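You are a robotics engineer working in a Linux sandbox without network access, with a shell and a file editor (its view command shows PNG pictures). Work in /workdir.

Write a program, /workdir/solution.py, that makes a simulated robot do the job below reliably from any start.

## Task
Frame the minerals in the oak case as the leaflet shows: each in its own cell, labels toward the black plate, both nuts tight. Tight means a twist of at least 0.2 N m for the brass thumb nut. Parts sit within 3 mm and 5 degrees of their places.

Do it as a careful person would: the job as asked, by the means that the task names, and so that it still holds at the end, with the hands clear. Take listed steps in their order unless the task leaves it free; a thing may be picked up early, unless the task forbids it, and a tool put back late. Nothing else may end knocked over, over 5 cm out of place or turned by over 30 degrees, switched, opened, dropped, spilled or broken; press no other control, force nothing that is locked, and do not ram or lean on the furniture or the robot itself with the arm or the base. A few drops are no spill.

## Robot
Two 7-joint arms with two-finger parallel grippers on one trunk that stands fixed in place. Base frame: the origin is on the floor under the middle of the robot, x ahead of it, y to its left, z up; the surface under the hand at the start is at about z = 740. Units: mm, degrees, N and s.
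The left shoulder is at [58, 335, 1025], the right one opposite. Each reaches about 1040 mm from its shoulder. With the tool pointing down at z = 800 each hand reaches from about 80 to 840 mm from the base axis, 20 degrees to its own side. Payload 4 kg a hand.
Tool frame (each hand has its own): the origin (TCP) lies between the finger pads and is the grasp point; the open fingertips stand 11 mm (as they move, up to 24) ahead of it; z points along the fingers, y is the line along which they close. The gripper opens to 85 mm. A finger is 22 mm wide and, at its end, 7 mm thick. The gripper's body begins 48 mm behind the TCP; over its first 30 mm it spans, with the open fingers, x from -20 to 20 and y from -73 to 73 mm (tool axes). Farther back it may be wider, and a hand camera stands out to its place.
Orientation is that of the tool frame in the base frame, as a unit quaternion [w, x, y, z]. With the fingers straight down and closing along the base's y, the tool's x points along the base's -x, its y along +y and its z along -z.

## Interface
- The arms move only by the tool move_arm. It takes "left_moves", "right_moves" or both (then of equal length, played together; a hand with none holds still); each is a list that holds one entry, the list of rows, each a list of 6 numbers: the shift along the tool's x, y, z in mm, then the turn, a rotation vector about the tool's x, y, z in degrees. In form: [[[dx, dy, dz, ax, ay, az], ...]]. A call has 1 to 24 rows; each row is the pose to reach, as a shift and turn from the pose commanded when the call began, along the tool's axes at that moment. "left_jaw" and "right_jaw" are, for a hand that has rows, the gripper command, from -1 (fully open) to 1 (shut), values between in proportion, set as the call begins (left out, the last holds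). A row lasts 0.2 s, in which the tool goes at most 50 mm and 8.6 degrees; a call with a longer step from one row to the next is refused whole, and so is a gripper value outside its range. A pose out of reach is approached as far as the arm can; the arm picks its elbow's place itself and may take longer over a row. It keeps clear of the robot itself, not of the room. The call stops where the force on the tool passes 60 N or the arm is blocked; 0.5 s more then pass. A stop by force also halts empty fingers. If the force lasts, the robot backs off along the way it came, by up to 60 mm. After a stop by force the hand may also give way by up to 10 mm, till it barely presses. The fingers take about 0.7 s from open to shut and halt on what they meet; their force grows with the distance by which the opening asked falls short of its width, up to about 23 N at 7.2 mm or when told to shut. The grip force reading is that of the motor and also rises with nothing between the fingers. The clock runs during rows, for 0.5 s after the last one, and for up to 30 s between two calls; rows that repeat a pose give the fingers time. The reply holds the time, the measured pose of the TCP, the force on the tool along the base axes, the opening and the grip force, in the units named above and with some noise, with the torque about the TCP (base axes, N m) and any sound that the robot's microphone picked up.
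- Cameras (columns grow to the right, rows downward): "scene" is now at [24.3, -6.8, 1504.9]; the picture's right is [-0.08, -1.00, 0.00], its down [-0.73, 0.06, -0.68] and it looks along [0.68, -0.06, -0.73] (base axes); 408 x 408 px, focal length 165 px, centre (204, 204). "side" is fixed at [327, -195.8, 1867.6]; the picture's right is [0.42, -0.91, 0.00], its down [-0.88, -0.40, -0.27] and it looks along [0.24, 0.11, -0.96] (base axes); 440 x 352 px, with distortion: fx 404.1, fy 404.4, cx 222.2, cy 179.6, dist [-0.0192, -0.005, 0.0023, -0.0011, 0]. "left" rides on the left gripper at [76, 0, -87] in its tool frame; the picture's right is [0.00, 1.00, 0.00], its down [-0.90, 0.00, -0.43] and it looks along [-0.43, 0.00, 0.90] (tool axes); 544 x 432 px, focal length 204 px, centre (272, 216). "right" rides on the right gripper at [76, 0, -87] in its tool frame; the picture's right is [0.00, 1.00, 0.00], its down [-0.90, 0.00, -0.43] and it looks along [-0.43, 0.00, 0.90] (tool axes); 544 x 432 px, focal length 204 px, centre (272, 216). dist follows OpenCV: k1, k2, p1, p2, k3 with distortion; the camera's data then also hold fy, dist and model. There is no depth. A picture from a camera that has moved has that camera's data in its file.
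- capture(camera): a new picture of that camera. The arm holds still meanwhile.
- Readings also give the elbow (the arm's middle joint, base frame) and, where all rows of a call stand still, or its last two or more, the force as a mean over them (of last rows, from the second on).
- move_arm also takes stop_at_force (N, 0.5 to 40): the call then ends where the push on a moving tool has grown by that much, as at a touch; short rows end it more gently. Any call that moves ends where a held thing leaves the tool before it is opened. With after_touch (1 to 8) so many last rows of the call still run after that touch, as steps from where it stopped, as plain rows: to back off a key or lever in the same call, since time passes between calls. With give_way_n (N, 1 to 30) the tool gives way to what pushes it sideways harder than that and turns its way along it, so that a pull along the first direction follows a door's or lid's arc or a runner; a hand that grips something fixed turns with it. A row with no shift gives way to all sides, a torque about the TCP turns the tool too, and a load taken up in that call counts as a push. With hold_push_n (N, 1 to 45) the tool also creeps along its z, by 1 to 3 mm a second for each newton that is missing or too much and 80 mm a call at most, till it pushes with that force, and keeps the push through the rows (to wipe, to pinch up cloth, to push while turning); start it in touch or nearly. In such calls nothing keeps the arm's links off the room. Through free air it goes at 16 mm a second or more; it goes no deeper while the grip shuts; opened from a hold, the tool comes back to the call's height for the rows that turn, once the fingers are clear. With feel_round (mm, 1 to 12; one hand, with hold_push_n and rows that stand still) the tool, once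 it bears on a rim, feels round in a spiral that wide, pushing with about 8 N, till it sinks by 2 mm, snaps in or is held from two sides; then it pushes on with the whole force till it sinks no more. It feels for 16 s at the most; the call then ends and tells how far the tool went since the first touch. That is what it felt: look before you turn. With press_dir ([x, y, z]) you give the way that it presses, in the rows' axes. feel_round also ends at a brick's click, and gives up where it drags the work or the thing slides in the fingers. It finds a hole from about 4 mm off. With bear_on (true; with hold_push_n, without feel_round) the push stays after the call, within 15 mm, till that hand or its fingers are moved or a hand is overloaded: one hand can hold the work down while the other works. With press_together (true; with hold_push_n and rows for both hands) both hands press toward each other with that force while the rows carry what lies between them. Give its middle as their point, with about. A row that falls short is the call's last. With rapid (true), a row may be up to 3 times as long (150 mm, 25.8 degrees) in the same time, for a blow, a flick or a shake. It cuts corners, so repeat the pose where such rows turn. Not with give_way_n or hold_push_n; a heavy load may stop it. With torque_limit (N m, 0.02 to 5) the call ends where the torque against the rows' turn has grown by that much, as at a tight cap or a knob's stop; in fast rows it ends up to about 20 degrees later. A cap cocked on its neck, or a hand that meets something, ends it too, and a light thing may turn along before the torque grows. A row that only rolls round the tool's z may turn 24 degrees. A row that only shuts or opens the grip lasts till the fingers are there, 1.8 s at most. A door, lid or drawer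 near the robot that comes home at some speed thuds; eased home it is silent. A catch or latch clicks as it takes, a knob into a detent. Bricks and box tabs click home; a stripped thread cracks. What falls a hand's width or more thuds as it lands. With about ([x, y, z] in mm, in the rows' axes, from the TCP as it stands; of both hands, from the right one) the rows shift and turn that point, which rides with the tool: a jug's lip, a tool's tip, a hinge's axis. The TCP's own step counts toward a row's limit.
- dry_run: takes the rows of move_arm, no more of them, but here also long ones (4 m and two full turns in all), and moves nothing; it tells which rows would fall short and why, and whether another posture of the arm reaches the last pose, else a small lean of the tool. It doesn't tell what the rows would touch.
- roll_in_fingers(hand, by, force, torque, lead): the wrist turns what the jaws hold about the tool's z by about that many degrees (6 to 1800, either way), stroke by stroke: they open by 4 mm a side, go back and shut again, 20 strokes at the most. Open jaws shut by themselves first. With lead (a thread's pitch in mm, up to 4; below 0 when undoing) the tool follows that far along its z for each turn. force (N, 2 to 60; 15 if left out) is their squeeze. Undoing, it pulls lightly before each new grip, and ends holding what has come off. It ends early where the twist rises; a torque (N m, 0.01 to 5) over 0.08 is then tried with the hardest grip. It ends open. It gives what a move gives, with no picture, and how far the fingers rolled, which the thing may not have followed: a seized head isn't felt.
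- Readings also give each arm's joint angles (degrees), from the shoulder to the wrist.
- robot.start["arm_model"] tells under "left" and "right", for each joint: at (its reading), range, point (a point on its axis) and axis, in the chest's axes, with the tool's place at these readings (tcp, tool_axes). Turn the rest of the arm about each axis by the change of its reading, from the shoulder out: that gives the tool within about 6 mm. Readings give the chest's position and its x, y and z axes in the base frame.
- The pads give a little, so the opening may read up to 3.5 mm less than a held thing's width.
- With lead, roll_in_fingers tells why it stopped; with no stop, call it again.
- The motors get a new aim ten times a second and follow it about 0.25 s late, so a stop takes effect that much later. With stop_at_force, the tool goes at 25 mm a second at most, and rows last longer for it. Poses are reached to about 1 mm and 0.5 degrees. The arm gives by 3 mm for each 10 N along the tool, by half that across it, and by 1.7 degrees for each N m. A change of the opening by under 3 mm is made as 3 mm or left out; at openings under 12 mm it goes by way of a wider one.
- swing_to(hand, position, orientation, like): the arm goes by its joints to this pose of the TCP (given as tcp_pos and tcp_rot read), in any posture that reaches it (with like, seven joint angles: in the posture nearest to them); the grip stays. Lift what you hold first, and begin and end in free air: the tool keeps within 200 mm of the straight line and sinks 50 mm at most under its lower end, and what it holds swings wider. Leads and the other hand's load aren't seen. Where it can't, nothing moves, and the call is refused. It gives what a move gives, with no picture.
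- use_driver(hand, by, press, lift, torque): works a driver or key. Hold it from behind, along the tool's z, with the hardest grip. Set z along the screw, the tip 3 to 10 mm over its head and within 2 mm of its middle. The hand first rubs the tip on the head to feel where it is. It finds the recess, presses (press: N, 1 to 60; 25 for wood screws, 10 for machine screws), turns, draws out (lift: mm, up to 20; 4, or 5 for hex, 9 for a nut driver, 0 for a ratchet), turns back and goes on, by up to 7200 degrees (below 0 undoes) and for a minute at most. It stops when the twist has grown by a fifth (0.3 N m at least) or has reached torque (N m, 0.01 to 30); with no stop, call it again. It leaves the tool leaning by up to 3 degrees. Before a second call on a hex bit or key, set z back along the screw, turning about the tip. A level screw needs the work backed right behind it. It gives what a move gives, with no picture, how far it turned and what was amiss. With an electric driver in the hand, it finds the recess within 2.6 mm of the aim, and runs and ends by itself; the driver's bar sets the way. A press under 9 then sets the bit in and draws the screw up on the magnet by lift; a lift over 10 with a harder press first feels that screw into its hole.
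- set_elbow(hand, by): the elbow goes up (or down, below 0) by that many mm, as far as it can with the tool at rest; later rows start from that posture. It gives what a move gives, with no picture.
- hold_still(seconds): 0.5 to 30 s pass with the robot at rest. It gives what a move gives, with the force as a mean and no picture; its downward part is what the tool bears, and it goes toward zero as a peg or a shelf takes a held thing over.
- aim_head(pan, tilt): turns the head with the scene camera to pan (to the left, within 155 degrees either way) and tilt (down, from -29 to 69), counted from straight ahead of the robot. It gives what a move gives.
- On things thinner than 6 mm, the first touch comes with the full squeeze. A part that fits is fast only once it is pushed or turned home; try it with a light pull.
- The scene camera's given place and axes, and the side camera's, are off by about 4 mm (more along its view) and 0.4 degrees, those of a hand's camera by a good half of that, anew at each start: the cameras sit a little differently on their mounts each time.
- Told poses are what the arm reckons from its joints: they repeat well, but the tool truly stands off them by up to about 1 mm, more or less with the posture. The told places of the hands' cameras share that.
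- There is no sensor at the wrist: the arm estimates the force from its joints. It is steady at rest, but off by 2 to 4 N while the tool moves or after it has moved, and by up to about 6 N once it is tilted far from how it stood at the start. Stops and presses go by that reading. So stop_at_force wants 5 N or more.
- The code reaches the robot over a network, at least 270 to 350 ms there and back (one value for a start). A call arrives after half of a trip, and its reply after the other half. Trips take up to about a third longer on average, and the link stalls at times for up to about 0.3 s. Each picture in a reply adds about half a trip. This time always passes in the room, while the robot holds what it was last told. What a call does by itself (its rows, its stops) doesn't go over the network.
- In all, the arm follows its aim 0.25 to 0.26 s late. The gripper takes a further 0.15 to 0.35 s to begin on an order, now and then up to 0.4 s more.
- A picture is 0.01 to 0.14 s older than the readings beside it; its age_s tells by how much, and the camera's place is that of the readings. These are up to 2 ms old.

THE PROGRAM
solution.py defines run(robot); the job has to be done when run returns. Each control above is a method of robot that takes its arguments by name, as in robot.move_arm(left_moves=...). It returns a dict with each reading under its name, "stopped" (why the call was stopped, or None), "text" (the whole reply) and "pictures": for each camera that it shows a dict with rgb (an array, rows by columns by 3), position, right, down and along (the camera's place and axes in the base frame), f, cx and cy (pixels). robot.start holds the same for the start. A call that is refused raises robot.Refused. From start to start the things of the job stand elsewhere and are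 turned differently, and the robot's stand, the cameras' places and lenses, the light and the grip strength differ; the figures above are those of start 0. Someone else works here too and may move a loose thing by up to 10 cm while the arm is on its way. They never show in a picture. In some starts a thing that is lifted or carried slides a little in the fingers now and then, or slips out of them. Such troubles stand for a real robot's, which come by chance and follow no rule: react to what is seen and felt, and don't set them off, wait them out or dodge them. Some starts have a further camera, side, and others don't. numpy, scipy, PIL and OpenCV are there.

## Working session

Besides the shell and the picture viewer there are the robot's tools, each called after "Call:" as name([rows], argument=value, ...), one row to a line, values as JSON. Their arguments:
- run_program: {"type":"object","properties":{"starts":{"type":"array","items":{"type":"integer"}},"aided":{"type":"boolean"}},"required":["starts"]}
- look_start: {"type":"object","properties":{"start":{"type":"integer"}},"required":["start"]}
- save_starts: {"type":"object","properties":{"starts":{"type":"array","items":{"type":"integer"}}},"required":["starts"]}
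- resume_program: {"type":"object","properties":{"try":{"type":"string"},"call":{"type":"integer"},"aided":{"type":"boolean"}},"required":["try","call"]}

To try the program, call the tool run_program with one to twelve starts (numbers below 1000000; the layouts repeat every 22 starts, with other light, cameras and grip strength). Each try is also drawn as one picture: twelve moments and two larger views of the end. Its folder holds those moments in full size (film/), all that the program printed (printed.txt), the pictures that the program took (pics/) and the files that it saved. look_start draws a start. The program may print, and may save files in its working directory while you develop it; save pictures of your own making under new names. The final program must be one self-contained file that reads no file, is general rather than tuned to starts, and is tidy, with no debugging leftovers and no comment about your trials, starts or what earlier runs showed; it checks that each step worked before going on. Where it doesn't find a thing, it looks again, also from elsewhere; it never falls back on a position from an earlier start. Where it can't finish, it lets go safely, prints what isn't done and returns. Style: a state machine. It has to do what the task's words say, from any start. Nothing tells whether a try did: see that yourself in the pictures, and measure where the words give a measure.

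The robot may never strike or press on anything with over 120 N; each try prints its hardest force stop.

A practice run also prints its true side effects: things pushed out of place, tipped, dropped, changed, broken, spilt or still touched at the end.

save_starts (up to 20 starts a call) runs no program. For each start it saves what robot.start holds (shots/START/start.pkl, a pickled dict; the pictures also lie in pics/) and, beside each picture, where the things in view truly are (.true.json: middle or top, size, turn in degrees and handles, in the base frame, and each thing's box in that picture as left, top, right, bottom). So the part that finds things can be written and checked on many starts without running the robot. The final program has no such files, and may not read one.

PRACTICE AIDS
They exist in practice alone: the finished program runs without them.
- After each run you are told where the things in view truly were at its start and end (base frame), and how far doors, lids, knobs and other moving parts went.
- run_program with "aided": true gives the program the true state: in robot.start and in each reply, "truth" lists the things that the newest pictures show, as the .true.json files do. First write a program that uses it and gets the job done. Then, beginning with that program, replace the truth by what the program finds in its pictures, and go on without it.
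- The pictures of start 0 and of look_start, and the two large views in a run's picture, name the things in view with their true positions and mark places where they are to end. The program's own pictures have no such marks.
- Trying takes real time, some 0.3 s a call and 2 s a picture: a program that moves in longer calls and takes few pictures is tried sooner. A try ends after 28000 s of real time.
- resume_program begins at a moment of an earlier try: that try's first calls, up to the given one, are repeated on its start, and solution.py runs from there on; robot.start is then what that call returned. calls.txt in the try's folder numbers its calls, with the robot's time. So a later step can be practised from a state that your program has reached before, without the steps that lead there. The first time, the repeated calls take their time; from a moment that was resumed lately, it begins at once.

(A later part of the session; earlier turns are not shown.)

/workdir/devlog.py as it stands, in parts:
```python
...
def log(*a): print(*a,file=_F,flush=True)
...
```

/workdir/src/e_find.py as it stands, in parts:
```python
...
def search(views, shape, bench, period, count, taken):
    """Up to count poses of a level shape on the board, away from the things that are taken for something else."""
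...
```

```bash
cd /workdir && cat src/e_find.py src/e_tumbled.py; cat build.py; cat devlog.py; cat ed.py
```

```text
# ----------------------------------------------------------------------------
# Searching the bench
# ----------------------------------------------------------------------------

SEARCH_AREA = ((300.0, -800.0), (1000.0, 700.0))
CELL = 2.0


def edge_map(views, z, tint):
    """The edges at height z as seen from above."""
    (x0, y0), (x1, y1) = SEARCH_AREA
    grid = np.stack(np.meshgrid(np.arange(x0, x1, CELL), np.arange(y0, y1, CELL), z), -1)[:, :, 0]
    total, weights = 0, 0
    for view in views:
        coarse = grid[::4, ::4]
        seen = view.sees(coarse.reshape(-1, 3)).reshape(coarse.shape[:2])
        weight = seen * (300 / norm(coarse - view.camera[:3, 3], axis=2)) ** 3
        weight = cv2.resize(weight.astype(np.float32), grid.shape[1::-1])[..., None]
        total = total + weight * directions(view.colours(view.project(grid)) @ np.float32(tint))
        weights = weights + weight
    return total / (weights + 0.05)


def guesses(views, shape, board, period, count):
    """The level poses at which the shape's upper edges suit the views best."""
    rows = shape.rows[(shape.rows[:, 5] > 0) & shape.rows[:, 9:12].any(1)]
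    points, tint = rows[:, :3], rows[0, 9:12]
    bright = -rows[:, 6:9] * np.sign(rows[:, 9:12] @ tint)[:, None] / len(rows)
    edges = edge_map(views, board + points[0, 2], tint)
    radius = norm(points[:, :2], axis=1).max()
    half = int(radius / CELL) + 2
    yaws = np.linspace(0, period, int(np.radians(period) * radius / 3) + 1, endpoint=False)
    best, best_yaw = np.zeros((2, *edges.shape[:2]), np.float32)
    for yaw in yaws:
        kernel = np.zeros((2 * half + 1, 2 * half + 1, 2), np.float32)
        cells = np.rint(apply(pose(rz=yaw), points) / CELL).astype(int) + half
        np.add.at(kernel, (cells[:, 1], cells[:, 0]), apply(pose(rz=yaw), bright)[:, :2])
        score = sum(cv2.filter2D(edges[..., k], -1, kernel[..., k], borderType=cv2.BORDER_CONSTANT) for k in (0, 1))
        best_yaw[score > best] = yaw
        best = np.maximum(best, score)
    poses = []
    for _ in range(count):
        row, column = np.unravel_index(best.argmax(), best.shape)
        poses.append((best[row, column], pose(*(SEARCH_AREA[0] + CELL * np.array([column, row])), board, rz=best_yaw[row, column])))
        cv2.circle(best, (int(column), int(row)), int(max(radius / 3, 20) / CELL), 0, -1)
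    return poses


def agreement(views, shape, T):
    matches = [Match(view, shape, T, 1.5) for view in views]
    return sum((np.abs(m.misses(T)) < 0.7).sum() for m in matches) / max(1, sum(m.expected for m in matches))


def covers(T, boxes, other):
    """Whether the other pose lies within the ground plan of the boxes, which are given in the frame T."""
    point, boxes = apply(inv(T), other[:3, 3])[:2], np.asarray(boxes)[..., :2]
    return ((point > boxes.min((0, 1)) - 8) & (point < boxes.max((0, 1)) + 8)).all()


def on_board(points, room=0.0):
    """Which points, given in the board's frame, lie over it with so much room to its edges."""
    return ((points[..., :2] - room > BOARD_OUTLINE[0]) & (points[..., :2] + room < BOARD_OUTLINE[1])).all(-1)


def search(views, shape, bench, period, count, taken):
    """Up to count poses of a level shape on the board, away from the things that are taken for something else."""
    ranked, spread = [], (3, 3, 0, 0, 0, 3 * (period > 1))
    for score, guess in guesses(views, shape, bench[2, 3], period, count + 16):
        T, share = fit(views, shape, guess, spread, (3, 1.5))
        if 0.4 < share < 0.8:
            T, share = best_fit(views, shape, guess, spread)
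        if share > 0.6 and not (shape.beyond and agreement(views, shape.beyond, T) > 0.3):
            ranked.append((share + score / 2, T))
    found = []
    for _, T in sorted(ranked, key=lambda entry: -entry[0]):
        others = [*taken, *((U, shape.boxes) for U in found)]
        if on_board(apply(inv(bench), T[:3, 3]), 18) and not any(covers(*thing, T) for thing in others):
            found.append(T)
    return found[:count]


def samples(view, T, points, blockers=()):
    """The colours at those points of the frame T that the view shows."""
    points = apply(T, points)
    pixels = np.rint(view.project(points[view.sees(points, blockers)])).astype(int)
    return view.rgb[pixels[:, 1], pixels[:, 0]]


def plate_faces_away(views, case):
    """Whether the wall on the case's -x side is bare where the black plate should be."""
    ratios = []
    for view in views:
        sight = apply(inv(case), view.camera[:3, 3]) + OUTER[0] * X
        middle, sides = (samples(view, case, [(-OUTER[0], y, z) for y in ys for z in (16, 22, 28)])
                         for ys in (range(-35, 36, 5), [*range(-120, -55, 5), *range(60, 121, 5)]))
        if -sight[0] > 0.12 * norm(sight) and min(len(middle), len(sides)) > 20:
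            ratios.append(np.median(middle.sum(1)) / np.median(sides.sum(1)))
    return bool(ratios) and min(ratios) > 0.92


def stone_colour(views, tile):
    """A stone's brightness, redness and blueness against the grey of its tile."""
    stone = [(STONE_X + x, y, z) for x in (-6, 0, 6) for y in (-6, 0, 6) for z in (12, 18, 24)]
    slab = [(x, y, TILE_HEIGHT) for x in range(-7, 24, 6) for y in range(-22, 23, 11) if x == 23 or abs(y) == 22]
    ratios = []
    for view in views:
        colours, greys = samples(view, tile, stone), samples(view, tile, slab, [(tile, TILE.boxes[:1])])
        if len(colours) > 20 and len(greys) > 4:
            usable = colours[colours.max(1) < 250]
            ratios.append(np.log((np.median(usable if len(usable) > 4 else colours, 0) + 8) / (np.median(greys, 0) + 8)))
    red, green, blue = np.median(ratios, 0) if ratios else np.full(3, 9.0)
    return np.array([(red + green + blue) / 3, red - green, blue - green])


def unlike_stones(views, tiles, names):
    """How far the colour of each tile's stone lies from that of each of the named stones."""
    colours = np.array([stone_colour(views, tile) for tile in tiles]).reshape(-1, 1, 3)
    return norm((colours - [STONES[name] for name in names]) * (0.4, 1, 1), axis=2)


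# ----------------------------------------------------------------------------
# Finding a part that may lie any way up
# ----------------------------------------------------------------------------

SCATTER = 170.0              # how far from where it fell a part is looked for


def inside(points, obstacles, margin):
    """Which points lie in one of the obstacles, or within the margin of it."""
    found = np.zeros(points.shape[:-1], bool)
    for T, boxes in obstacles:
        local, (lows, highs) = apply(inv(T), points), np.swapaxes(boxes, 0, 1) + [[[-margin]], [[margin]]]
        near = ((local > lows.min(0)) & (local < highs.max(0))).all(-1)
        found[near] |= ((local[near, None] > lows) & (local[near, None] < highs)).all(-1).any(-1)
    return found


def rank(views, shape, poses):
    """How well the shape suits the views at each of many poses."""
    rows = np.float32(shape.rows[::len(shape.rows) // 130 + 1])
    tint, signs = tuple(rows[0, 9:12]), np.sign(rows[:, 9:12] @ rows[0, 9:12])
    points, along = rows[:, :3].T, np.cross(rows[:, 3:6], rows[:, 6:9]).T
    scores = np.zeros(len(poses))
    for view, first in itertools.product(views, range(0, len(poses), 1000)):
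        local = np.float32(inv(view.camera) @ poses[first:first + 1000])
        turn, shift = local[:, :3, :3], local[:, :3, 3:]
        shown = facing(rows, -(turn * shift).sum(1))
        sided, either = view.support(turn @ points + shift, turn @ along, tint)
        scores[first:first + 1000] += ((np.where(signs, signs * shown * sided, either) - 0.15) * shown ** 2).sum(1)
    return scores / len(rows) / len(views)


def sight_lines(view, tint):
    """The directions to both ends of each straight edge in the picture."""
    level = cv2.normalize(cv2.GaussianBlur(view.rgb @ np.float32(tint), (0, 0), 0.7), None, 0, 255, cv2.NORM_MINMAX)
    lines = cv2.createLineSegmentDetector(scale=1.0, quant=1.2).detect(np.uint8(level))[0].reshape(-1, 2, 2)
    flat = (lines[norm(lines[:, 0] - lines[:, 1], axis=1) > 12] - view.centre) / view.f
    return np.dstack([flat, np.ones(flat.shape[:2])]) @ view.camera[:3, :3].T


def straight_edges(views, tint, spot, obstacles):
    """The ends of straight edges near the spot that belong to no known thing.

    Each end is tried at all heights, and stays where the views agree best.
    """
    edges, weights = [], []
    heights = spot[2] + np.arange(-11.0, 112, 2)
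    for view in views:
        eye = view.camera[:3, 3]
        for rays in sight_lines(view, tint):
            first, last = eye + (heights[:, None] - eye[2]) * (rays / rays[:, 2:])[:, None]
            ends = np.stack(np.broadcast_arrays(first[:, None], last), 2).reshape(-1, 2, 3)
            near = norm((ends.mean(1) - spot)[:, :2], axis=1) < SCATTER
            if not near.any():
                continue
            points = np.float32(np.linspace(ends[:, 0], ends[:, 1], 8, axis=2)[..., 1:-1])
            seen = [T[:3, :3] @ points + T[:3, 3:] for T in np.float32(inv([other.camera for other in views]))]
            scores = np.mean([other.support(local, local[..., -1:] - local[..., :1], tint) for other, local in zip(views, seen)], (0, 1, 3))
            best = scores.argmax()
            if near[best] and inside(points[best].T, obstacles, 3).mean() < 0.7:
                edges.append(ends[best])
                weights.append((scores[best] - 0.3) * min(norm(ends[best, 0] - ends[best, 1]), 40))
    edges = np.reshape(edges, (-1, 2, 3))
    return edges[distinct(edges.mean(1), np.array(weights), 2, 80)]


def distinct(features, scores, apart, count):
    """The indices of up to count best scores above zero whose features lie apart."""
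    chosen, scores = [], scores.copy()
    while len(chosen) < count and scores.max(initial=0) > 0:
        chosen.append(scores.argmax())
        scores[norm(features - features[chosen[-1]], axis=1) < apart] = 0
    return chosen


def poses_along(edges, shape, random, count=100000):
    """Poses that lay one of the shape's long edges along one of the given ones."""
    seen, own = (np.asarray(lines)[random.integers(len(lines), size=count)] for lines in (edges, shape.lines))
    share = np.clip(random.uniform(-1, 2, (count, 1)), 0, 1)
    frames = np.tile(np.eye(4), (2, count, 1, 1))
    for T, ends in zip(frames, (seen, own)):
        along = unit(ends[:, 1] - ends[:, 0])
        across = unit(np.cross(along, random.normal(size=(count, 3))))
        T[:, :3] = np.dstack([along, across, np.cross(along, across), ends[:, 0] + share * (ends[:, 1] - ends[:, 0])])
    return frames[0] @ inv(frames[1])


def nut_poses(spot):
    """A nut on either end or on its side, all round the spot: on the table, the board, the glass, the front or a stud."""
    heights = (-BOARD_THICKNESS, 0, RIM + 3, RIM + FRONT_HEIGHT, STUD_TOP - 5)
    steps = np.arange(-SCATTER, SCATTER, 3.0)
    shifts = np.array([(x, y, z, 0) for x in steps for y in steps for z in heights]) + (*spot, 0)
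    ways = [pose(), pose(z=NUT_HEIGHT, rx=180), *(pose(z=NUT_RADIUS, rz=yaw) @ pose(ry=90) for yaw in range(0, 360, 40))]
    return np.concatenate([way + shifts[:, :, None] * (0, 0, 0, 1) for way in ways])


def climb(views, shape, poses, random):
    """Jogs each of the poses toward a better rank."""
    size = np.ptp(shape.rows[:, :3], axis=0).max()
    for step in (2.0, 1.5, 1.0, 0.7, 0.4):
        jogs = np.array([pose(), *(pose(*jog) for jog in random.normal(0, [step] * 3 + [130 * step / size] * 3, (30, 6)))])
        tried = poses[:, None] @ jogs
        scores = rank(views, shape, tried.reshape(-1, 4, 4)).reshape(len(poses), -1)
        poses = tried[np.arange(len(poses)), scores.argmax(1)]
    return poses, scores.max(1)


@functools.cache
def twins(shape):
    """The turns that leave the box round a shape's edges as it is."""
    low, high = shape.rows[:, :3].min(0), shape.rows[:, :3].max(0)
    return [about((low + high) / 2, turn.as_rotvec(degrees=True)) for turn in Rotation.create_group("O")
            if np.allclose(np.abs(turn.apply(high - low)), high - low, atol=1)]


def stood_up(divider):
    """A divider's pose turned upright about its top, which alone doesn't show how it leans."""
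    along = divider[:3, 1]
    across = unit(np.cross(along, Z))
    return frame([across, along, np.cross(across, along)], apply(divider, DIVIDER_HEIGHT * Z)) @ pose(z=-DIVIDER_HEIGHT)


def locate(views, shapes, spot, obstacles):
    """The poses near the spot at which the views show one of the shapes, the clearest first."""
    def possible(poses):
        points = (poses[:, :3, :3] @ shape.lattice((0.2, 0.5, 0.8)).T + poses[:, :3, 3:]).transpose(0, 2, 1)
        lit = shape.rows[0, 12] or poses[:, 2, :3] @ shape.rows[0, 3:6] > 0.3
        return (inside(points, obstacles, 0.5).mean(1) < 0.25) & (points[..., 2].min(1) > spot[2] - 10) & np.bool_(lit)

    random, found = np.random.default_rng(0), []
    renderings = views, [view.by_hue() for view in views]
    edges = straight_edges(views, tuple(shapes[0].rows[0, 9:12]), spot, obstacles) if shapes[0].lines else None
    if edges is not None and not len(edges):
        return found
    for shape in shapes:
        middle = np.r_[shape.rows[:, :3].mean(0), 1]
        poses = poses_along(edges, shape, random) if shape.lines else nut_poses(spot)
        poses = poses[np.argsort(-rank(views, shape, poses))[:10000]]
        chosen = distinct(poses @ middle, rank(views, shape, poses) * possible(poses), 2, 300)
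        poses, scores = climb(views, shape, poses[chosen], random)
        poses = poses[distinct(poses @ middle, scores * possible(poses), 5, 8)]
        for T, twin, rendering in itertools.product(poses, twins(shape), renderings):
            T, share = fit(rendering, shape, T @ twin, (2, 2, 2, 5, 5, 5), (2.5, 1.5), obstacles, middle[:3])
            if possible(T[None]):
                found.append(((share - 0.4) * sum(view.shows(shape, T, obstacles).sum() for view in views), share, T, shape))
    return sorted(found, key=lambda entry: -entry[0])


"""build.py [final] [stop=N] [from=RUNDIR:CALL]"""
import sys,glob,re,pickle,base64
opt=dict(a.split('=') if '=' in a else (a,1) for a in sys.argv[1:])
s=''.join(open(f).read() for f in sorted(glob.glob('src/*.py')))
if 'final' not in opt:
    states='survey calibrate find_parts choose approach grasp carry recover align insert start_nut tighten set_aside release verify withdraw set_in draw_out lift seek approach_fallen push hand_over unscrew tick_off'.split()
    states+=[x for x in re.findall(r'return self\.(\w+)$',s,re.M) if x not in states and f'def {x}(self):' in s and x!='report']
    st=None
    if 'from' in opt:
        d,n=opt['from'].split(':'); s0,K=pickle.load(open(d+'/kept.pkl','rb')); st=base64.b64encode(pickle.dumps({**K[int(n)],'start':s0}))
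    s+=f'\nSTATES={sorted(set(states))}\nSTOP={opt.get("stop",0)}\nSTATE={st!r}\nDROP={opt.get("drop","{}")}\nLAY={opt.get("lay","{}")}\nLIMIT={opt.get("limit",3300)}\nSKIP={opt.get("skip","()")}\n'+open('devlog.py').read()
import symtable,builtins
def undefined(s):
    top=symtable.symtable(s,'s','exec'); known={x.get_name() for x in top.get_symbols() if x.is_assigned() or x.is_imported() or x.is_namespace()}|set(dir(builtins))|{'JOB'}; out=set(); used=set()
    def walk(t):
        for x in t.get_symbols():
            if x.is_referenced() and x.is_global():
                used.add(x.get_name())
                if x.get_name() not in known: out.add((t.get_name(),x.get_name()))
        for c in t.get_children(): walk(c)
    walk(top)
    attrs=set(re.findall(r'self\.(\w+)',s)); defined=set(re.findall(r'def (\w+)',s))|{a for l in s.split('\n') if re.search(r'[^=<>!]= ',l) for a in re.findall(r'self\.(\w+)',l.rsplit(' = ',1)[0])}|{'grip','place'}
    print('undefined',out,attrs-defined,'unused',known-used-set(dir(builtins))-{'run','JOB'},{d for d in re.findall(r'    def (\w+)',s) if len(re.findall(r'\b'+d+r'\b',s))<2}-{'__getattr__'})
undefined(s)
compile(s,'s','exec'); open('solution.py','w').write(s); print(len(s.split('\n')),'lines')


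# ---- development logging ----
import pickle, time, traceback, sys, base64
np.set_printoptions(suppress=True, precision=2, linewidth=220)
PICS=[]; _F=open('log.txt','w'); _T0=time.time()
def log(*a): print(*a,file=_F,flush=True)
class Spy:
    def __init__(s, robot, n=0): s.r=robot; s.start=robot.start; s.Refused=robot.Refused; s.n=n; s.last=robot.start
    def __getattr__(s, name):
        f=getattr(s.r,name)
        def g(**kw):
            try: rep=f(**kw)
            except s.Refused as e: log('  REFUSED',name,e,{k:v for k,v in kw.items() if 'moves' not in k}); raise
            s.n+=1; s.last=rep
            if name!='capture':
                side=kw.get('hand') or ('left' if 'left_moves' in kw else 'right'); fr=sys._getframe(1); who=[]
                while fr and len(who)<3:
                    if fr.f_code.co_name not in('play','move','shift','run','state','traced','try_swing'): who.append(fr.f_code.co_name)
                    if fr.f_code.co_name=='traced': break
                    fr=fr.f_back
                w,x,y,z=rep[side+'_tcp_rot']; rot=(Rotation.from_quat([x,y,z,w])*Rotation.from_matrix(DOWN[:3,:3])).as_rotvec(degrees=True)
                extra=[l[:110] for l in rep['text'].split('\n') if l.startswith(('sound','fingers rolled')) or l.split(':')[0] not in rep]
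                log(f'  #{s.n}','<'.join(who),side[0],rep['time'],np.array(rep[side+'_tcp_pos']),rot.round(1),'F',np.array(rep[side+'_ft_force']),'w',rep[side+'_gripper_width'],rep[side+'_finger_force'],np.array(rep[side+'_joint angles']).round().astype(int),(rep['stopped'] or '').replace('the force on the tool changed by as much as was asked','TOUCH').split('; the commanded')[0][:110],extra or '')
            return rep
        return g
_look=Arm.look
def look(a):
    v=_look(a); v.id=len(PICS)
    PICS.append(dict(tag=JOB.tag,side=a.side,rgb=v.rgb.astype(np.uint8),tool=v.tool,mount=a.mount,w=a.opening,n=a.robot.n,fits=[],truth=a.robot.last.get('truth'),f=v.f))
    return v
Arm.look=look
NAMES={id(globals()[n]):n for n in('CASE','TILE','LABEL','FRONT','NUT','LONG_DIVIDER','SHORT_DIVIDER','LYING_LONG','LYING_SHORT','TUMBLED_TILE','TUMBLED_NUT')}
_fit=fit
def fit(views,shape,T,spread,reaches=(5,3,1.5),blockers=(),centre=(0,0,0)):
    Q,sh=_fit(views,shape,T,spread,reaches,blockers,centre); who=sys._getframe(1).f_code.co_name
    if who not in('search','<listcomp>','best_fit','search_case','locate','<genexpr>'): note(who,views,shape,T,Q,sh,blockers)
    return Q,sh
_best=best_fit
def best_fit(views,shape,T,spread,blockers=()):
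    Q,sh=_best(views,shape,T,spread,blockers)
    if len(views)==1: note('best',views,shape,T,Q,sh,blockers)
    return Q,sh
def true(g,Q):
    T=[t for t in g['truth'] or [] if JOB.part.name.split()[-1][:4] in t['name'] and JOB.part.name[:4] in t['name']]
    if not T: return ''
    t=min(T,key=lambda t:norm(t['centre']-Q[:3,3])); return f" TRUE tilt {t.get('tilt')} foot {t['foot_top_z'][0]-755:.0f} yaw {wrap(t['yaw']+90-yaw_of(Q),90):.0f}"
def note(who,views,shape,T,Q,sh,blockers):
    v=views[-1]; PICS[v.id]['fits'].append((NAMES[id(shape)],T,Q,sh,list(blockers),who)); more=''
    if JOB.held is not None and shape is JOB.part.kind.shape: more=f'inhand {six(JOB.plan.grip.hand@inv(v.tool)@Q)} seat {six(inv(JOB.case@JOB.seat)@Q)}'+true(PICS[v.id],Q)
    else: more=f'at {six(Q)[[0,1,2,5]]}'
    log(f'    pic{v.id} {who} {NAMES[id(shape)]} share {sh:.2f} n {Match(v,shape,Q,1.5,blockers).expected} d {six(inv(T)@Q)} {more}')
_loc=locate
def locate(views,shapes,spot,obs):
    r=_loc(views,shapes,spot,obs); T=[t for v in views for t in PICS[v.id]['truth'] or [] if JOB.part.name.split()[-1][:4] in t['name'] and JOB.part.name[:4] in t['name']]
    PICS[views[0].id]['locate']=(spot,obs,[(m,sh,Q,NAMES[id(s)]) for m,sh,Q,s in r[:6]],JOB.other_parts())
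    for m,sh,Q,s in r[:2]:
        more=''
        if T:
            c=apply(Q,(0,0,T[0]['size'][2]/2)); t=min(T,key=lambda t:norm(t['centre']-c)); more=f"TRUE err {c-t['centre']} tilt {t.get('tilt')}"
        log(f'    pic{views[0].id} locate {NAMES[id(s)]} merit {m:.0f} share {sh:.2f} at {(inv(JOB.case)@Q)[:3,3].round()} lean {lean_of(Q):.0f} {more}')
    for m,sh,Q,s in r[:1]:
        for v in views: PICS[v.id]['fits'].append((NAMES[id(s)],Q,Q,sh,list(obs),'locate'))
    return r
_cal=calibrate
def calibrate(views,told,shape,T):
    r=_cal(views,told,shape,T); log('    cal',six(r[0]),six(inv(told)@r[1]),round(r[2],2)); return r
def trace(name):
    f=getattr(Job,name)
    def traced(self):
        self.tag=f'{name} {self.part.name if self.part else ""}'; log(f'{self.tag} [{time.time()-_T0:.0f}s]')
        if name=='choose': keep(self)
        if name=='choose' and time.time()-_T0>LIMIT: raise Stuck('dev time limit')
        r=f(self)
        if name in('choose','hand_over','draw_out') and r.__name__ in('approach','approach_fallen','carry'):
            H=self.plan.grip.hand; log(f'  PLAN {self.part.name} {self.arm.side} aside {self.errand.name} w {self.plan.grip.width}/{self.plan.grip.opening} cost {self.plan.cost:.1f} tip {apply(H,(0,0,fingertip(self.plan.grip.width)))} pitch {np.degrees(np.arcsin(H[2,0])):.0f} tilt {gap(pose(),self.plan.grip.tilt)[1]:.0f} lean {lean_of(self.plan.pick@DOWN):.0f}>{lean_of(self.plan.put@DOWN):.0f} to {six(inv(self.case)@self.plan.place).round()} yaw pick {yaw_of(self.plan.pick):.0f} put {yaw_of(self.plan.place@H):.0f} slack {self.arm.chain.slack(self.plan.pick):.0f} {self.arm.chain.slack(self.plan.place@H):.0f}')
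        if name=='find_parts': log('  case',six(self.case)[[0,1,2,5]],*[f'\n    {p.name} {None if not p.seen else six(p.pose)[[0,1,5]]}' for p in self.parts if not p.done])
        return r
    traced.__name__=name; setattr(Job,name,traced)
for _n in STATES: trace(_n)
def keep(j):
    st=dict(n=j.robot.n,board=j.board,case=j.case,feet=(j.surroundings,j.stands),area=j.bench,lost=j.lost_at,mounts=[(a.told_mount,a.mount,a.chain.__dict__,a.board) for a in j.arms],parts=[(p.pose,p.done,p.seen) for p in j.parts])
    KEPT[j.robot.n]=st
KEPT={}
_play=Arm.play; RNG=np.random.default_rng()
def play(a,rows,opening=None,**o):
    j=JOB; i=j.parts.index(j.part) if j.part else -1
    if i in LAY and j.held is not None and j.tag.startswith('carry'):
        x,y,z,yaw,roll=LAY.pop(i); a.move(a.chain.within_reach(raised(a.tool,70)),step=15); T=j.case@pose(x,y,z,rz=yaw)@pose(ry=roll)
        T=max([T@pose(rz=t)@inv(j.held) for t in j.part.kind.turns],key=lambda T:min(30,a.chain.slack(T))-gap(T,a.tool)[1]/30)
        a.go(a.chain.within_reach(raised(T,max(0,110-z)))); a.move(T,step=12,stop_at_force=8); log('  DROP lay')
        a.jaws(a.opening+30); _play(a,np.zeros((3,6))); a.move(backed(a.tool,45),step=12); a.jaws(0); return
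    if DROP.get(i) and j.held is not None and j.tag.startswith('carry') and j.errand is Errand.FIT:
        far=norm((a.tool[:3,:3]@np.asarray(rows[-1][:3]))[:2])>45; f=DROP[i][0]
        if (f<0)!=far:
            del DROP[i][0]; k=max(1,min(len(rows)-1,int(abs(f)*(len(rows)-2*far)))); _play(a,rows[:k]); log('  DROP',f)
            _play(a,[six(inv(pose(*rows[k-1]))@pose(*r)) for r in rows[k:k+3]],a.opening+14); _play(a,np.zeros((2,6))); _play(a,np.zeros((5,6)),0); return
    _play(a,rows,opening,**o)
Arm.play=play
def run(robot):
    global JOB
    st=pickle.loads(base64.b64decode(STATE)) if STATE else None
    robot=Spy(robot,st['n'] if st else 0)
    if st:
        now=robot.hold_still(seconds=.5) if 0 else robot.r.hold_still(seconds=.5); robot.n+=1
        robot.start={**st['start'],**{k:v for k,v in now.items() if k not in('pictures','chest axes','chest position')}}
    JOB=Job(robot); JOB.tag=''
    global DROP,LAY,SKIP,STOP
    h=int(round(robot.start['pictures']['scene']['position'][2]*10))
    DROP,LAY,SKIP,STOP=[v[h%len(v)] if isinstance(v,list) else v for v in(DROP,LAY,SKIP,STOP)]
    DROP={i:[(RNG.uniform(*f) if isinstance(f,tuple) else f) for f in (fs if isinstance(fs,list) else [fs])] for i,fs in DROP.items()}
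    if SKIP:
        fp=JOB.find_parts
        def find():
            r=fp()
            for i in SKIP:
                p=JOB.parts[i]
                if not p.done: p.done=True; p.goal=inv(JOB.case)@(p.pose if p.pose is not None else pose())
            return r
        JOB.find_parts=find
    if st:
        for a,(t,m,c,b) in zip(JOB.arms,st['mounts']): a.told_mount,a.mount,a.board=t,m,b; a.chain.__dict__.update(c)
        JOB.board,JOB.case,(JOB.surroundings,JOB.stands),JOB.bench=st['board'],st['case'],st['feet'],st['area']
        JOB.lost_at=st['lost']
        for p,(P,d,sn) in zip(JOB.parts,st['parts']): p.pose,p.done,p.seen=P,d,sn
        first=JOB.survey
        def once(): del JOB.survey; return JOB.choose
        JOB.survey=once
    if STOP:
        choose=JOB.choose
        JOB.choose=lambda: JOB.withdraw if sum(p.done for p in JOB.parts)>=STOP else choose()
    try: JOB.run()
    except Exception: log(traceback.format_exc()); print(traceback.format_exc()[-1500:])
    finally:
        for p in PICS: p['rgb']=cv2.imencode('.jpg',p['rgb'],[cv2.IMWRITE_JPEG_QUALITY,97,cv2.IMWRITE_JPEG_SAMPLING_FACTOR,cv2.IMWRITE_JPEG_SAMPLING_FACTOR_444])[1]
        pickle.dump(PICS,open('log.pkl','wb'))
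        s0={k:v for k,v in robot.start.items() if k in('arm_model','chest axes','chest position')}
        s0['pictures']={k:{q:w for q,w in v.items() if q!='rgb'} for k,v in robot.start['pictures'].items()}
        pickle.dump((s0,KEPT),open('kept.pkl','wb'))
        print(f'calls {robot.n}, pictures {len(PICS)}, {time.time()-_T0:.0f} s real, tries',[p.tries for p in JOB.parts],'surveys',JOB.surveys)
def sub(f,a,b):
    s=open(f).read(); assert s.count(a)==1,(f,a,s.count(a)); open(f,'w').write(s.replace(a,b))
def between(f,a,b,new):
    s=open(f).read(); i=s.index(a); j=s.index(b,i); open(f,'w').write(s[:i]+new+s[j:])
A,B,C,D,E,F,G=['src/'+n+'.py' for n in 'a_base b_edges c_parts d_arm e_find f_plan g_job'.split()]

T_='src/e_tumbled.py'
```

```bash
cd /workdir && ls -d */ | head -30; ls runs 2>/dev/null | tail -20; for d in $(ls -d tries/* runs/* 2>/dev/null); do if [ -f $d/log.txt ] && grep -q "roll<" $d/log.txt; then echo $d; fi; done | tail -8
```

```text
okp/
old/
pics/
runs/
shots/
src/
start0/
v/
032_start4
032_start5
032_start6
033_start1
033_start2
034_start3
034_start4
034_start7
034_start9
035_start3
035_start4
036_start3
036_start4
037_start3
037_start4
038_start3
039_start0
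039_start2
040_start4
040_start5
runs/032_start3
runs/032_start4
runs/032_start5
runs/032_start6
runs/039_start0
runs/039_start2
runs/040_start4
runs/040_start5
```

```bash
cd /workdir && cat lg.py st.py story.py | head -80
```

```text
"""lg.py RUN [from-regex] [n] : compact log"""
import sys,re
L=open(f'runs/{sys.argv[1]}/log.txt').read().split('\n')
a=0
if len(sys.argv)>2:
    pat=sys.argv[2]; k=1
    if '@' in pat: pat,k=pat.split('@'); k=int(k)
    a=[i for i,l in enumerate(L) if re.search(pat,l)][k-1]
n=int(sys.argv[3]) if len(sys.argv)>3 else 60
only=sys.argv[4] if len(sys.argv)>4 else None
for l in L[a:a+n]:
    if only and not re.search(only,l): continue
    l=re.sub(r'\[\s*(-?\d+\s+){6}-?\d+\]','',l)
    l=re.sub(r'(\d\.\d)\d',r'\1',l) if 'share' not in l else re.sub(r'(?<!share )(?<![\d.])(-?\d+\.\d)\d',r'\1',l)
    l=re.sub(r'\s+',' ',l).replace('[ ','[').replace(' ]',']').replace('. ',' ').replace('.]',']').replace('-0 ','0 ').replace('-0]','0]')
    print(l[:230])
import re,sys,glob
for r in sys.argv[1:]:
  for f in sorted(glob.glob(f'runs/{r}*/log.txt')):
    print('==',f.split('/')[1]); 
    for blk in open(f).read().split('  PLAN ')[1:]:
        h=blk.split('\n')[0]; name=h.split(' aside')[0]; pitch=re.search(r'pitch (\S+)',h)[1]
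        w=re.findall(r'jaws<grasp.* w (\S+) (\S+)',blk); ih=re.findall(r'inhand \[([^\]]*)\]',blk); rel=re.findall(r'sits_right.*share (\S+) n \d+ d \[([^\]]*)\]',blk)
        f1=lambda s:' '.join(f'{float(x):.1f}' for x in s.split())
        st=[l.split()[0] for l in blk.split('\n') if re.match(r'[a-z_]+ .*\[\d+s\]$',l)]
        odd=[s for s in st if s not in 'approach grasp lift carry align insert set_in release verify choose start_nut tighten withdraw'.split()]
        print(name[:5],name.split()[-1][0],'p'+pitch,'w',w and w[0][0],'ih',ih and f1(ih[0]),'|T',blk.count('TOUCH'),'S',blk.count('settle<'),'| v',rel and rel[-1][0],rel and f1(' '.join(rel[-1][1].split()[:3])),*odd)
"""story.py RUN : the recoveries in short"""
import sys,re
for run in sys.argv[1:]:
    print('==',run); prev=''; st=[]
    for l in open(f'runs/{run}/log.txt'):
        l=re.sub(r'\s+',' ',l).replace('[ ','[').replace(' ]',']').replace('. ',' ').replace('.]',']').strip(); o=None
        m=re.match(r'([a-z_]+) .*\[(\d+)s\]$',l)
        if m:
            if m[1] in('recover','survey','seek','draw_out','unscrew','push','hand_over','tick_off'): print(m[1].replace('tick_off','OK'),end='\n' if m[1]=='tick_off' else ' ')
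        elif l.startswith('PLAN'):
            g=re.match(r'PLAN (.*) (l|r)\w+ aside (\w+) w (\S+) .*lean (\S+) to \[(\S+ \S+)',l); print(('' if g[3]=='FIT' else '\n  ')+f'<{g[1][:5]} {g[2]} {g[3]}'+('' if g[3]=='FIT' else f' w{g[4]} lean {g[5]} to {g[6]}')+'>',end=' ')
        elif ' locate ' in l and ' locate ' not in prev:
            g=re.search(r'pic(\d+) locate (\S+) merit (\S+) share (\S+) at (\[.*?\]) lean (\S+)(?: TRUE err \[(.*?)\] tilt (\S+))?',l)
            e=g[7] and round(sum(float(x)**2 for x in g[7].split())**.5); print(f'(p{g[1]} m{g[3]}/{g[4]} {g[5]} lean {g[6]}; err {e} tilt {g[8]})',end=' ')
        elif 'DROP' in l: print('DROP',end=' ')
        elif 'left the tool' in l: print('LEFT',end=' ')
        elif 'REFUSED' in l or 'blocked' in l or 'passed 60' in l: print('!!',l[:40],end=' ')
        prev=l
    print()
```

```bash
cd /workdir && cat > t.py <<'E'
import re,glob
for f in sorted(glob.glob('runs/0[2-4]*/log.txt')):
    out=[]
    for l in open(f):
        if l.startswith('tighten'): out.append('\n   ')
        if 'roll<' in l:
            r=re.search(r"fingers rolled: (\S+?)'",l); st=l.split(']')[4].split('[')[0].strip()[:14]
            out.append(f"{r[1] if r else '?'}{'('+st+')' if st else ''}")
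    if out: print(f.split('/')[1],*out)
E
python t.py | cut -c1-260 | tail -40; grep -h "approach NUT" runs/*/log.txt | grep -o "share [0-9.]*" | sort | uniq -c | tr '\n' ' '; echo; grep -c "left the tool" runs/*/log.txt | grep -v ":0" | tr '\n' ' '
```

```text
032_start3 
    810.0 720.0 682.0(the twist at t) 1.0(the twist at t) 33.0(the twist at t) 
    860.0 720.0 579.0(the twist at t) 31.0(the twist at t) 33.0(the twist at t)
032_start4 
    920.0 710.0 502.0(the twist at t) 1.0(the twist at t) 1.0(the twist at t) 
    960.0 720.0 451.0(the twist at t) 2.0(the twist at t) 1.0(the twist at t)
032_start5 
    900.0 900.0 322.0(the twist at t) 1.0(the twist at t) 45.0 
    950.0 720.0 476.0(the twist at t) 1.0(the twist at t) 45.0
032_start6 
    910.0 900.0 311.0(the twist at t) 11.0(the twist at t) 45.0 
    950.0 900.0 296.0(the twist at t) 2.0(the twist at t) 0.0(the twist at t)
039_start0 
    860.0 720.0 580.0(the twist at t) 22.0(the twist at t) 45.0 
    910.0 900.0 361.0(the twist at t) 2.0(the twist at t) 45.0
039_start2 
    980.0 890.0 296.0(the twist at t) 59.0(the twist at t) 45.0
040_start4 
    960.0 900.0 271.0(the twist at t) 1.0(the twist at t) 44.0(the twist at t)
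040_start5 
    940.0 900.0 297.0(the twist at t) 2.0(the twist at t) 52.0(the twist at t) 
    2.0(the twist at t) -770.0 -540.0 -180.0(the grip shut ) 
    1000.0 720.0 424.0(the twist at t) 29.0(the twist at t) 2.0(the twist at t)
      1 share 0.53       1 share 0.65       1 share 0.85       1 share 0.92       1 share 0.93       1 share 0.94       1 share 0.97       1 share 0.99      24 share 1.00 
runs/029_start0/log.txt:1 runs/031_start0/log.txt:1 runs/032_start1/log.txt:1 runs/032_start2/log.txt:2 runs/033_start1/log.txt:1 runs/034_start9/log.txt:2 runs/039_start0/log.txt:1 runs/039_start2/log.txt:1 runs/040_start5/log.txt:1 
```

```bash
cd /workdir && for r in 029_start0 031_start0 032_start1 032_start2 033_start1 034_start9 039_start0 039_start2; do echo $r; awk '/\[[0-9]+s\]$/{s=$0} /left the tool/{print "   " s " :: " substr($0,1,90)}' runs/$r/log.txt; done; python lg.py 040_start5 '^tighten@2' 12; grep -B6 -m2 "^tighten" runs/040_start5/log.txt | tail -7 | cut -c1-170; grep "approach NUT" runs/*/log.txt | grep -v "share 1.00" | cut -c1-100
```

```text
029_start0
   withdraw short divider [354s] ::   #232 swing<withdraw l 516.8 [677.9   2.4 882.8] [-11.2 -16.6 -68.2] F [0.1 1.8 2.2] w 0.
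031_start0
   carry malachite [914s] ::   #251 carry l 588.5 [629.3  25.2 874.3] [  0.3 -10.1   4.1] F [-0.4  1.1  2.1] w 0.0 18.1
032_start1
   recover short divider [456s] ::   #132 rise<recover l 331.5 [731.5 148.9 876.6] [-20.1 -19.3 -90.1] F [-1.5 -0.1  0.3] w 0
032_start2
   lift short divider [299s] ::   #81 lift l 227.6 [834.9  13.4 807.1] [-23.  -37.9 -79.8] F [-0.4  0.5  0.4] w 0.0 17.8 [
   carry short divider [555s] ::   #141 carry l 402.6 [812.8 170.9 865.9] [-24.6 -29.1 -78.1] F [1.7 1.8 0.7] w 0.0 17.6 [ 
033_start1
   carry long divider [229s] ::   #52 carry r 172.0 [671.9 -43.3 861.7] [ 11.6 -12.2  87.6] F [-0.8  1.1  2.1] w 0.0 35.5 
034_start9
   carry malachite [731s] ::   #225 carry l 546.3 [694.4 141.8 870.9] [ -0.1 -10.3  -0.5] F [0.2 0.2 1.4] w 0.0 31.7 [ 
   carry lapis [920s] ::   #303 carry l 696.5 [642.2  59.4 872. ] [-0.  -0.3 -0.7] F [ 0.6 -0.3 -0.3] w 0.0 30.4 [ 
039_start0
   carry obsidian [1866s] ::   #465 carry r 1044.0 [503.9 152.9 866. ] [ 0.6  0.1 -3.4] F [-2.3  0.2  0.6] w 0.0 19.3 [
039_start2
   carry thumb nut [3113s] ::   #607 carry r 1607.0 [713.2 -95.  860. ] [-0.  -0.1  0.1] F [-2.4 -1.9  0.4] w 0.0 17.2 [
tighten thumb nut [3288s]
 #605 roll<tighten r 2056.4 [526 -211.2 842.9] [0.2 0 -5.6] F [0.2 3.7 0.4] w 38.0 0.0 the twist at the wrist rose to the torque asked for ['fingers rolled: 2.0']
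unscrew thumb nut [3320s]
 #606 roll<unscrew r 2126.5 [526.1 -211.2 846.1] [0.1 0.1 -137.5] F [0.4 3.9 0.5] w 38.0 0.2 ['fingers rolled: -770.0']
 #607 roll<unscrew r 2195.0 [526.8 -211 849.8] [0.3 0.7 -138.6] F [0.6 1.3 -0.2] w 38.9 0.0 ['fingers rolled: -540.0']
 #608 roll<unscrew r 2237.9 [527.5 -211.6 853.8] [1.3 -0.1 48.9] F [-1.4 3.2 1.3] w 0.0 26.2 the grip shut on nothing ['fingers rolled: -180.0']
 #609 jaws<unscrew r 2239.8 [527.5 -211.6 853.8] [1.3 -0.1 48.9] F [-1.4 3.1 1.1] w 0.0 26.6 
draw_out thumb nut [3686s]
 #610 draw_out r 2241.2 [527 -211.7 865.7] [1.3 -0.4 48.9] F [0 2.7 -0.7] w 0.0 26.3 
recover thumb nut [3688s]
 #611 rise<recover r 2242.9 [527 -211.8 908.4] [1.3 -0.2 48.9] F [2 2.5 -0.1] w 0.0 26.9 
survey thumb nut [3689s]
  #599 settle<feel_past<start_nut r 2031.7 [ 525.9 -211.8  851.6] [-0.2  0.1 -4. ] F [ 0.9  3.9 -0.2] w 25.5 33.3 [ 15  36   1  96  -1  49 -18]  
  #600 settle<feel_past<start_nut r 2034.2 [ 527.2 -210.8  852. ] [-0.2  0.1 -4.1] F [ 0.9  1.9 -0.1] w 25.5 32.5 [ 15  36   1  95  -1  49 -18]  
  #601 settle<feel_past<start_nut r 2036.6 [ 526.8 -211.8  851.7] [ 0.2  0.1 -4. ] F [1.5 1.9 0.9] w 25.5 32.6 [ 14  36   1  96  -1  49 -17]  
  #602 settle<feel_past<start_nut r 2039.2 [ 526.2 -211.6  851.8] [-0.3  0.  -4. ] F [-1.1  4.2  0. ] w 25.5 33.2 [ 15  35   1  96  -1  49 -18]  
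  #603 settle<feel_past<start_nut r 2041.7 [ 526.5 -211.1  851.9] [ 0.2  0.  -4.2] F [0.5 3.4 0.1] w 25.5 32.7 [ 15  35   1  96  -1  49 -17]  
  #604 feel_past<start_nut r 2044.8 [ 526.1 -211.2  842.9] [ 0.3  0.  -4.4] F [1.5 3.8 0.3] w 24.8 32.7 [ 15  36   1  96  -1  48 -18] stopped in row 9 (right hand): TOUCH
tighten thumb nut [3288s]
runs/034_start7/log.txt:    pic120 approach NUT share 0.53 n 72 d [0.17 0.08 0.   0.   0.   0.  ] at
runs/034_start7/log.txt:    pic122 approach NUT share 0.85 n 72 d [-0.02 -0.2   0.    0.    0.    0.
runs/039_start2/log.txt:    pic141 approach NUT share 0.93 n 72 d [0.05 0.12 0.   0.   0.   0.  ] at
runs/039_start2/log.txt:    pic148 approach NUT share 0.92 n 72 d [ 0.29 -0.32  0.    0.    0.    0.
runs/040_start4/log.txt:    pic162 approach NUT share 0.65 n 72 d [ 0.65 -0.01  0.    0.    0.    0.
runs/040_start4/log.txt:    pic185 approach NUT share 0.94 n 72 d [-0.41 -0.22  0.    0.    0.    0.
runs/040_start4/log.txt:    pic232 approach NUT share 0.99 n 72 d [-0.45  0.23  0.    0.    0.    0.
runs/040_start5/log.txt:    pic91 approach NUT share 0.97 n 72 d [-0.2  -0.39  0.    0.    0.    0. 
```

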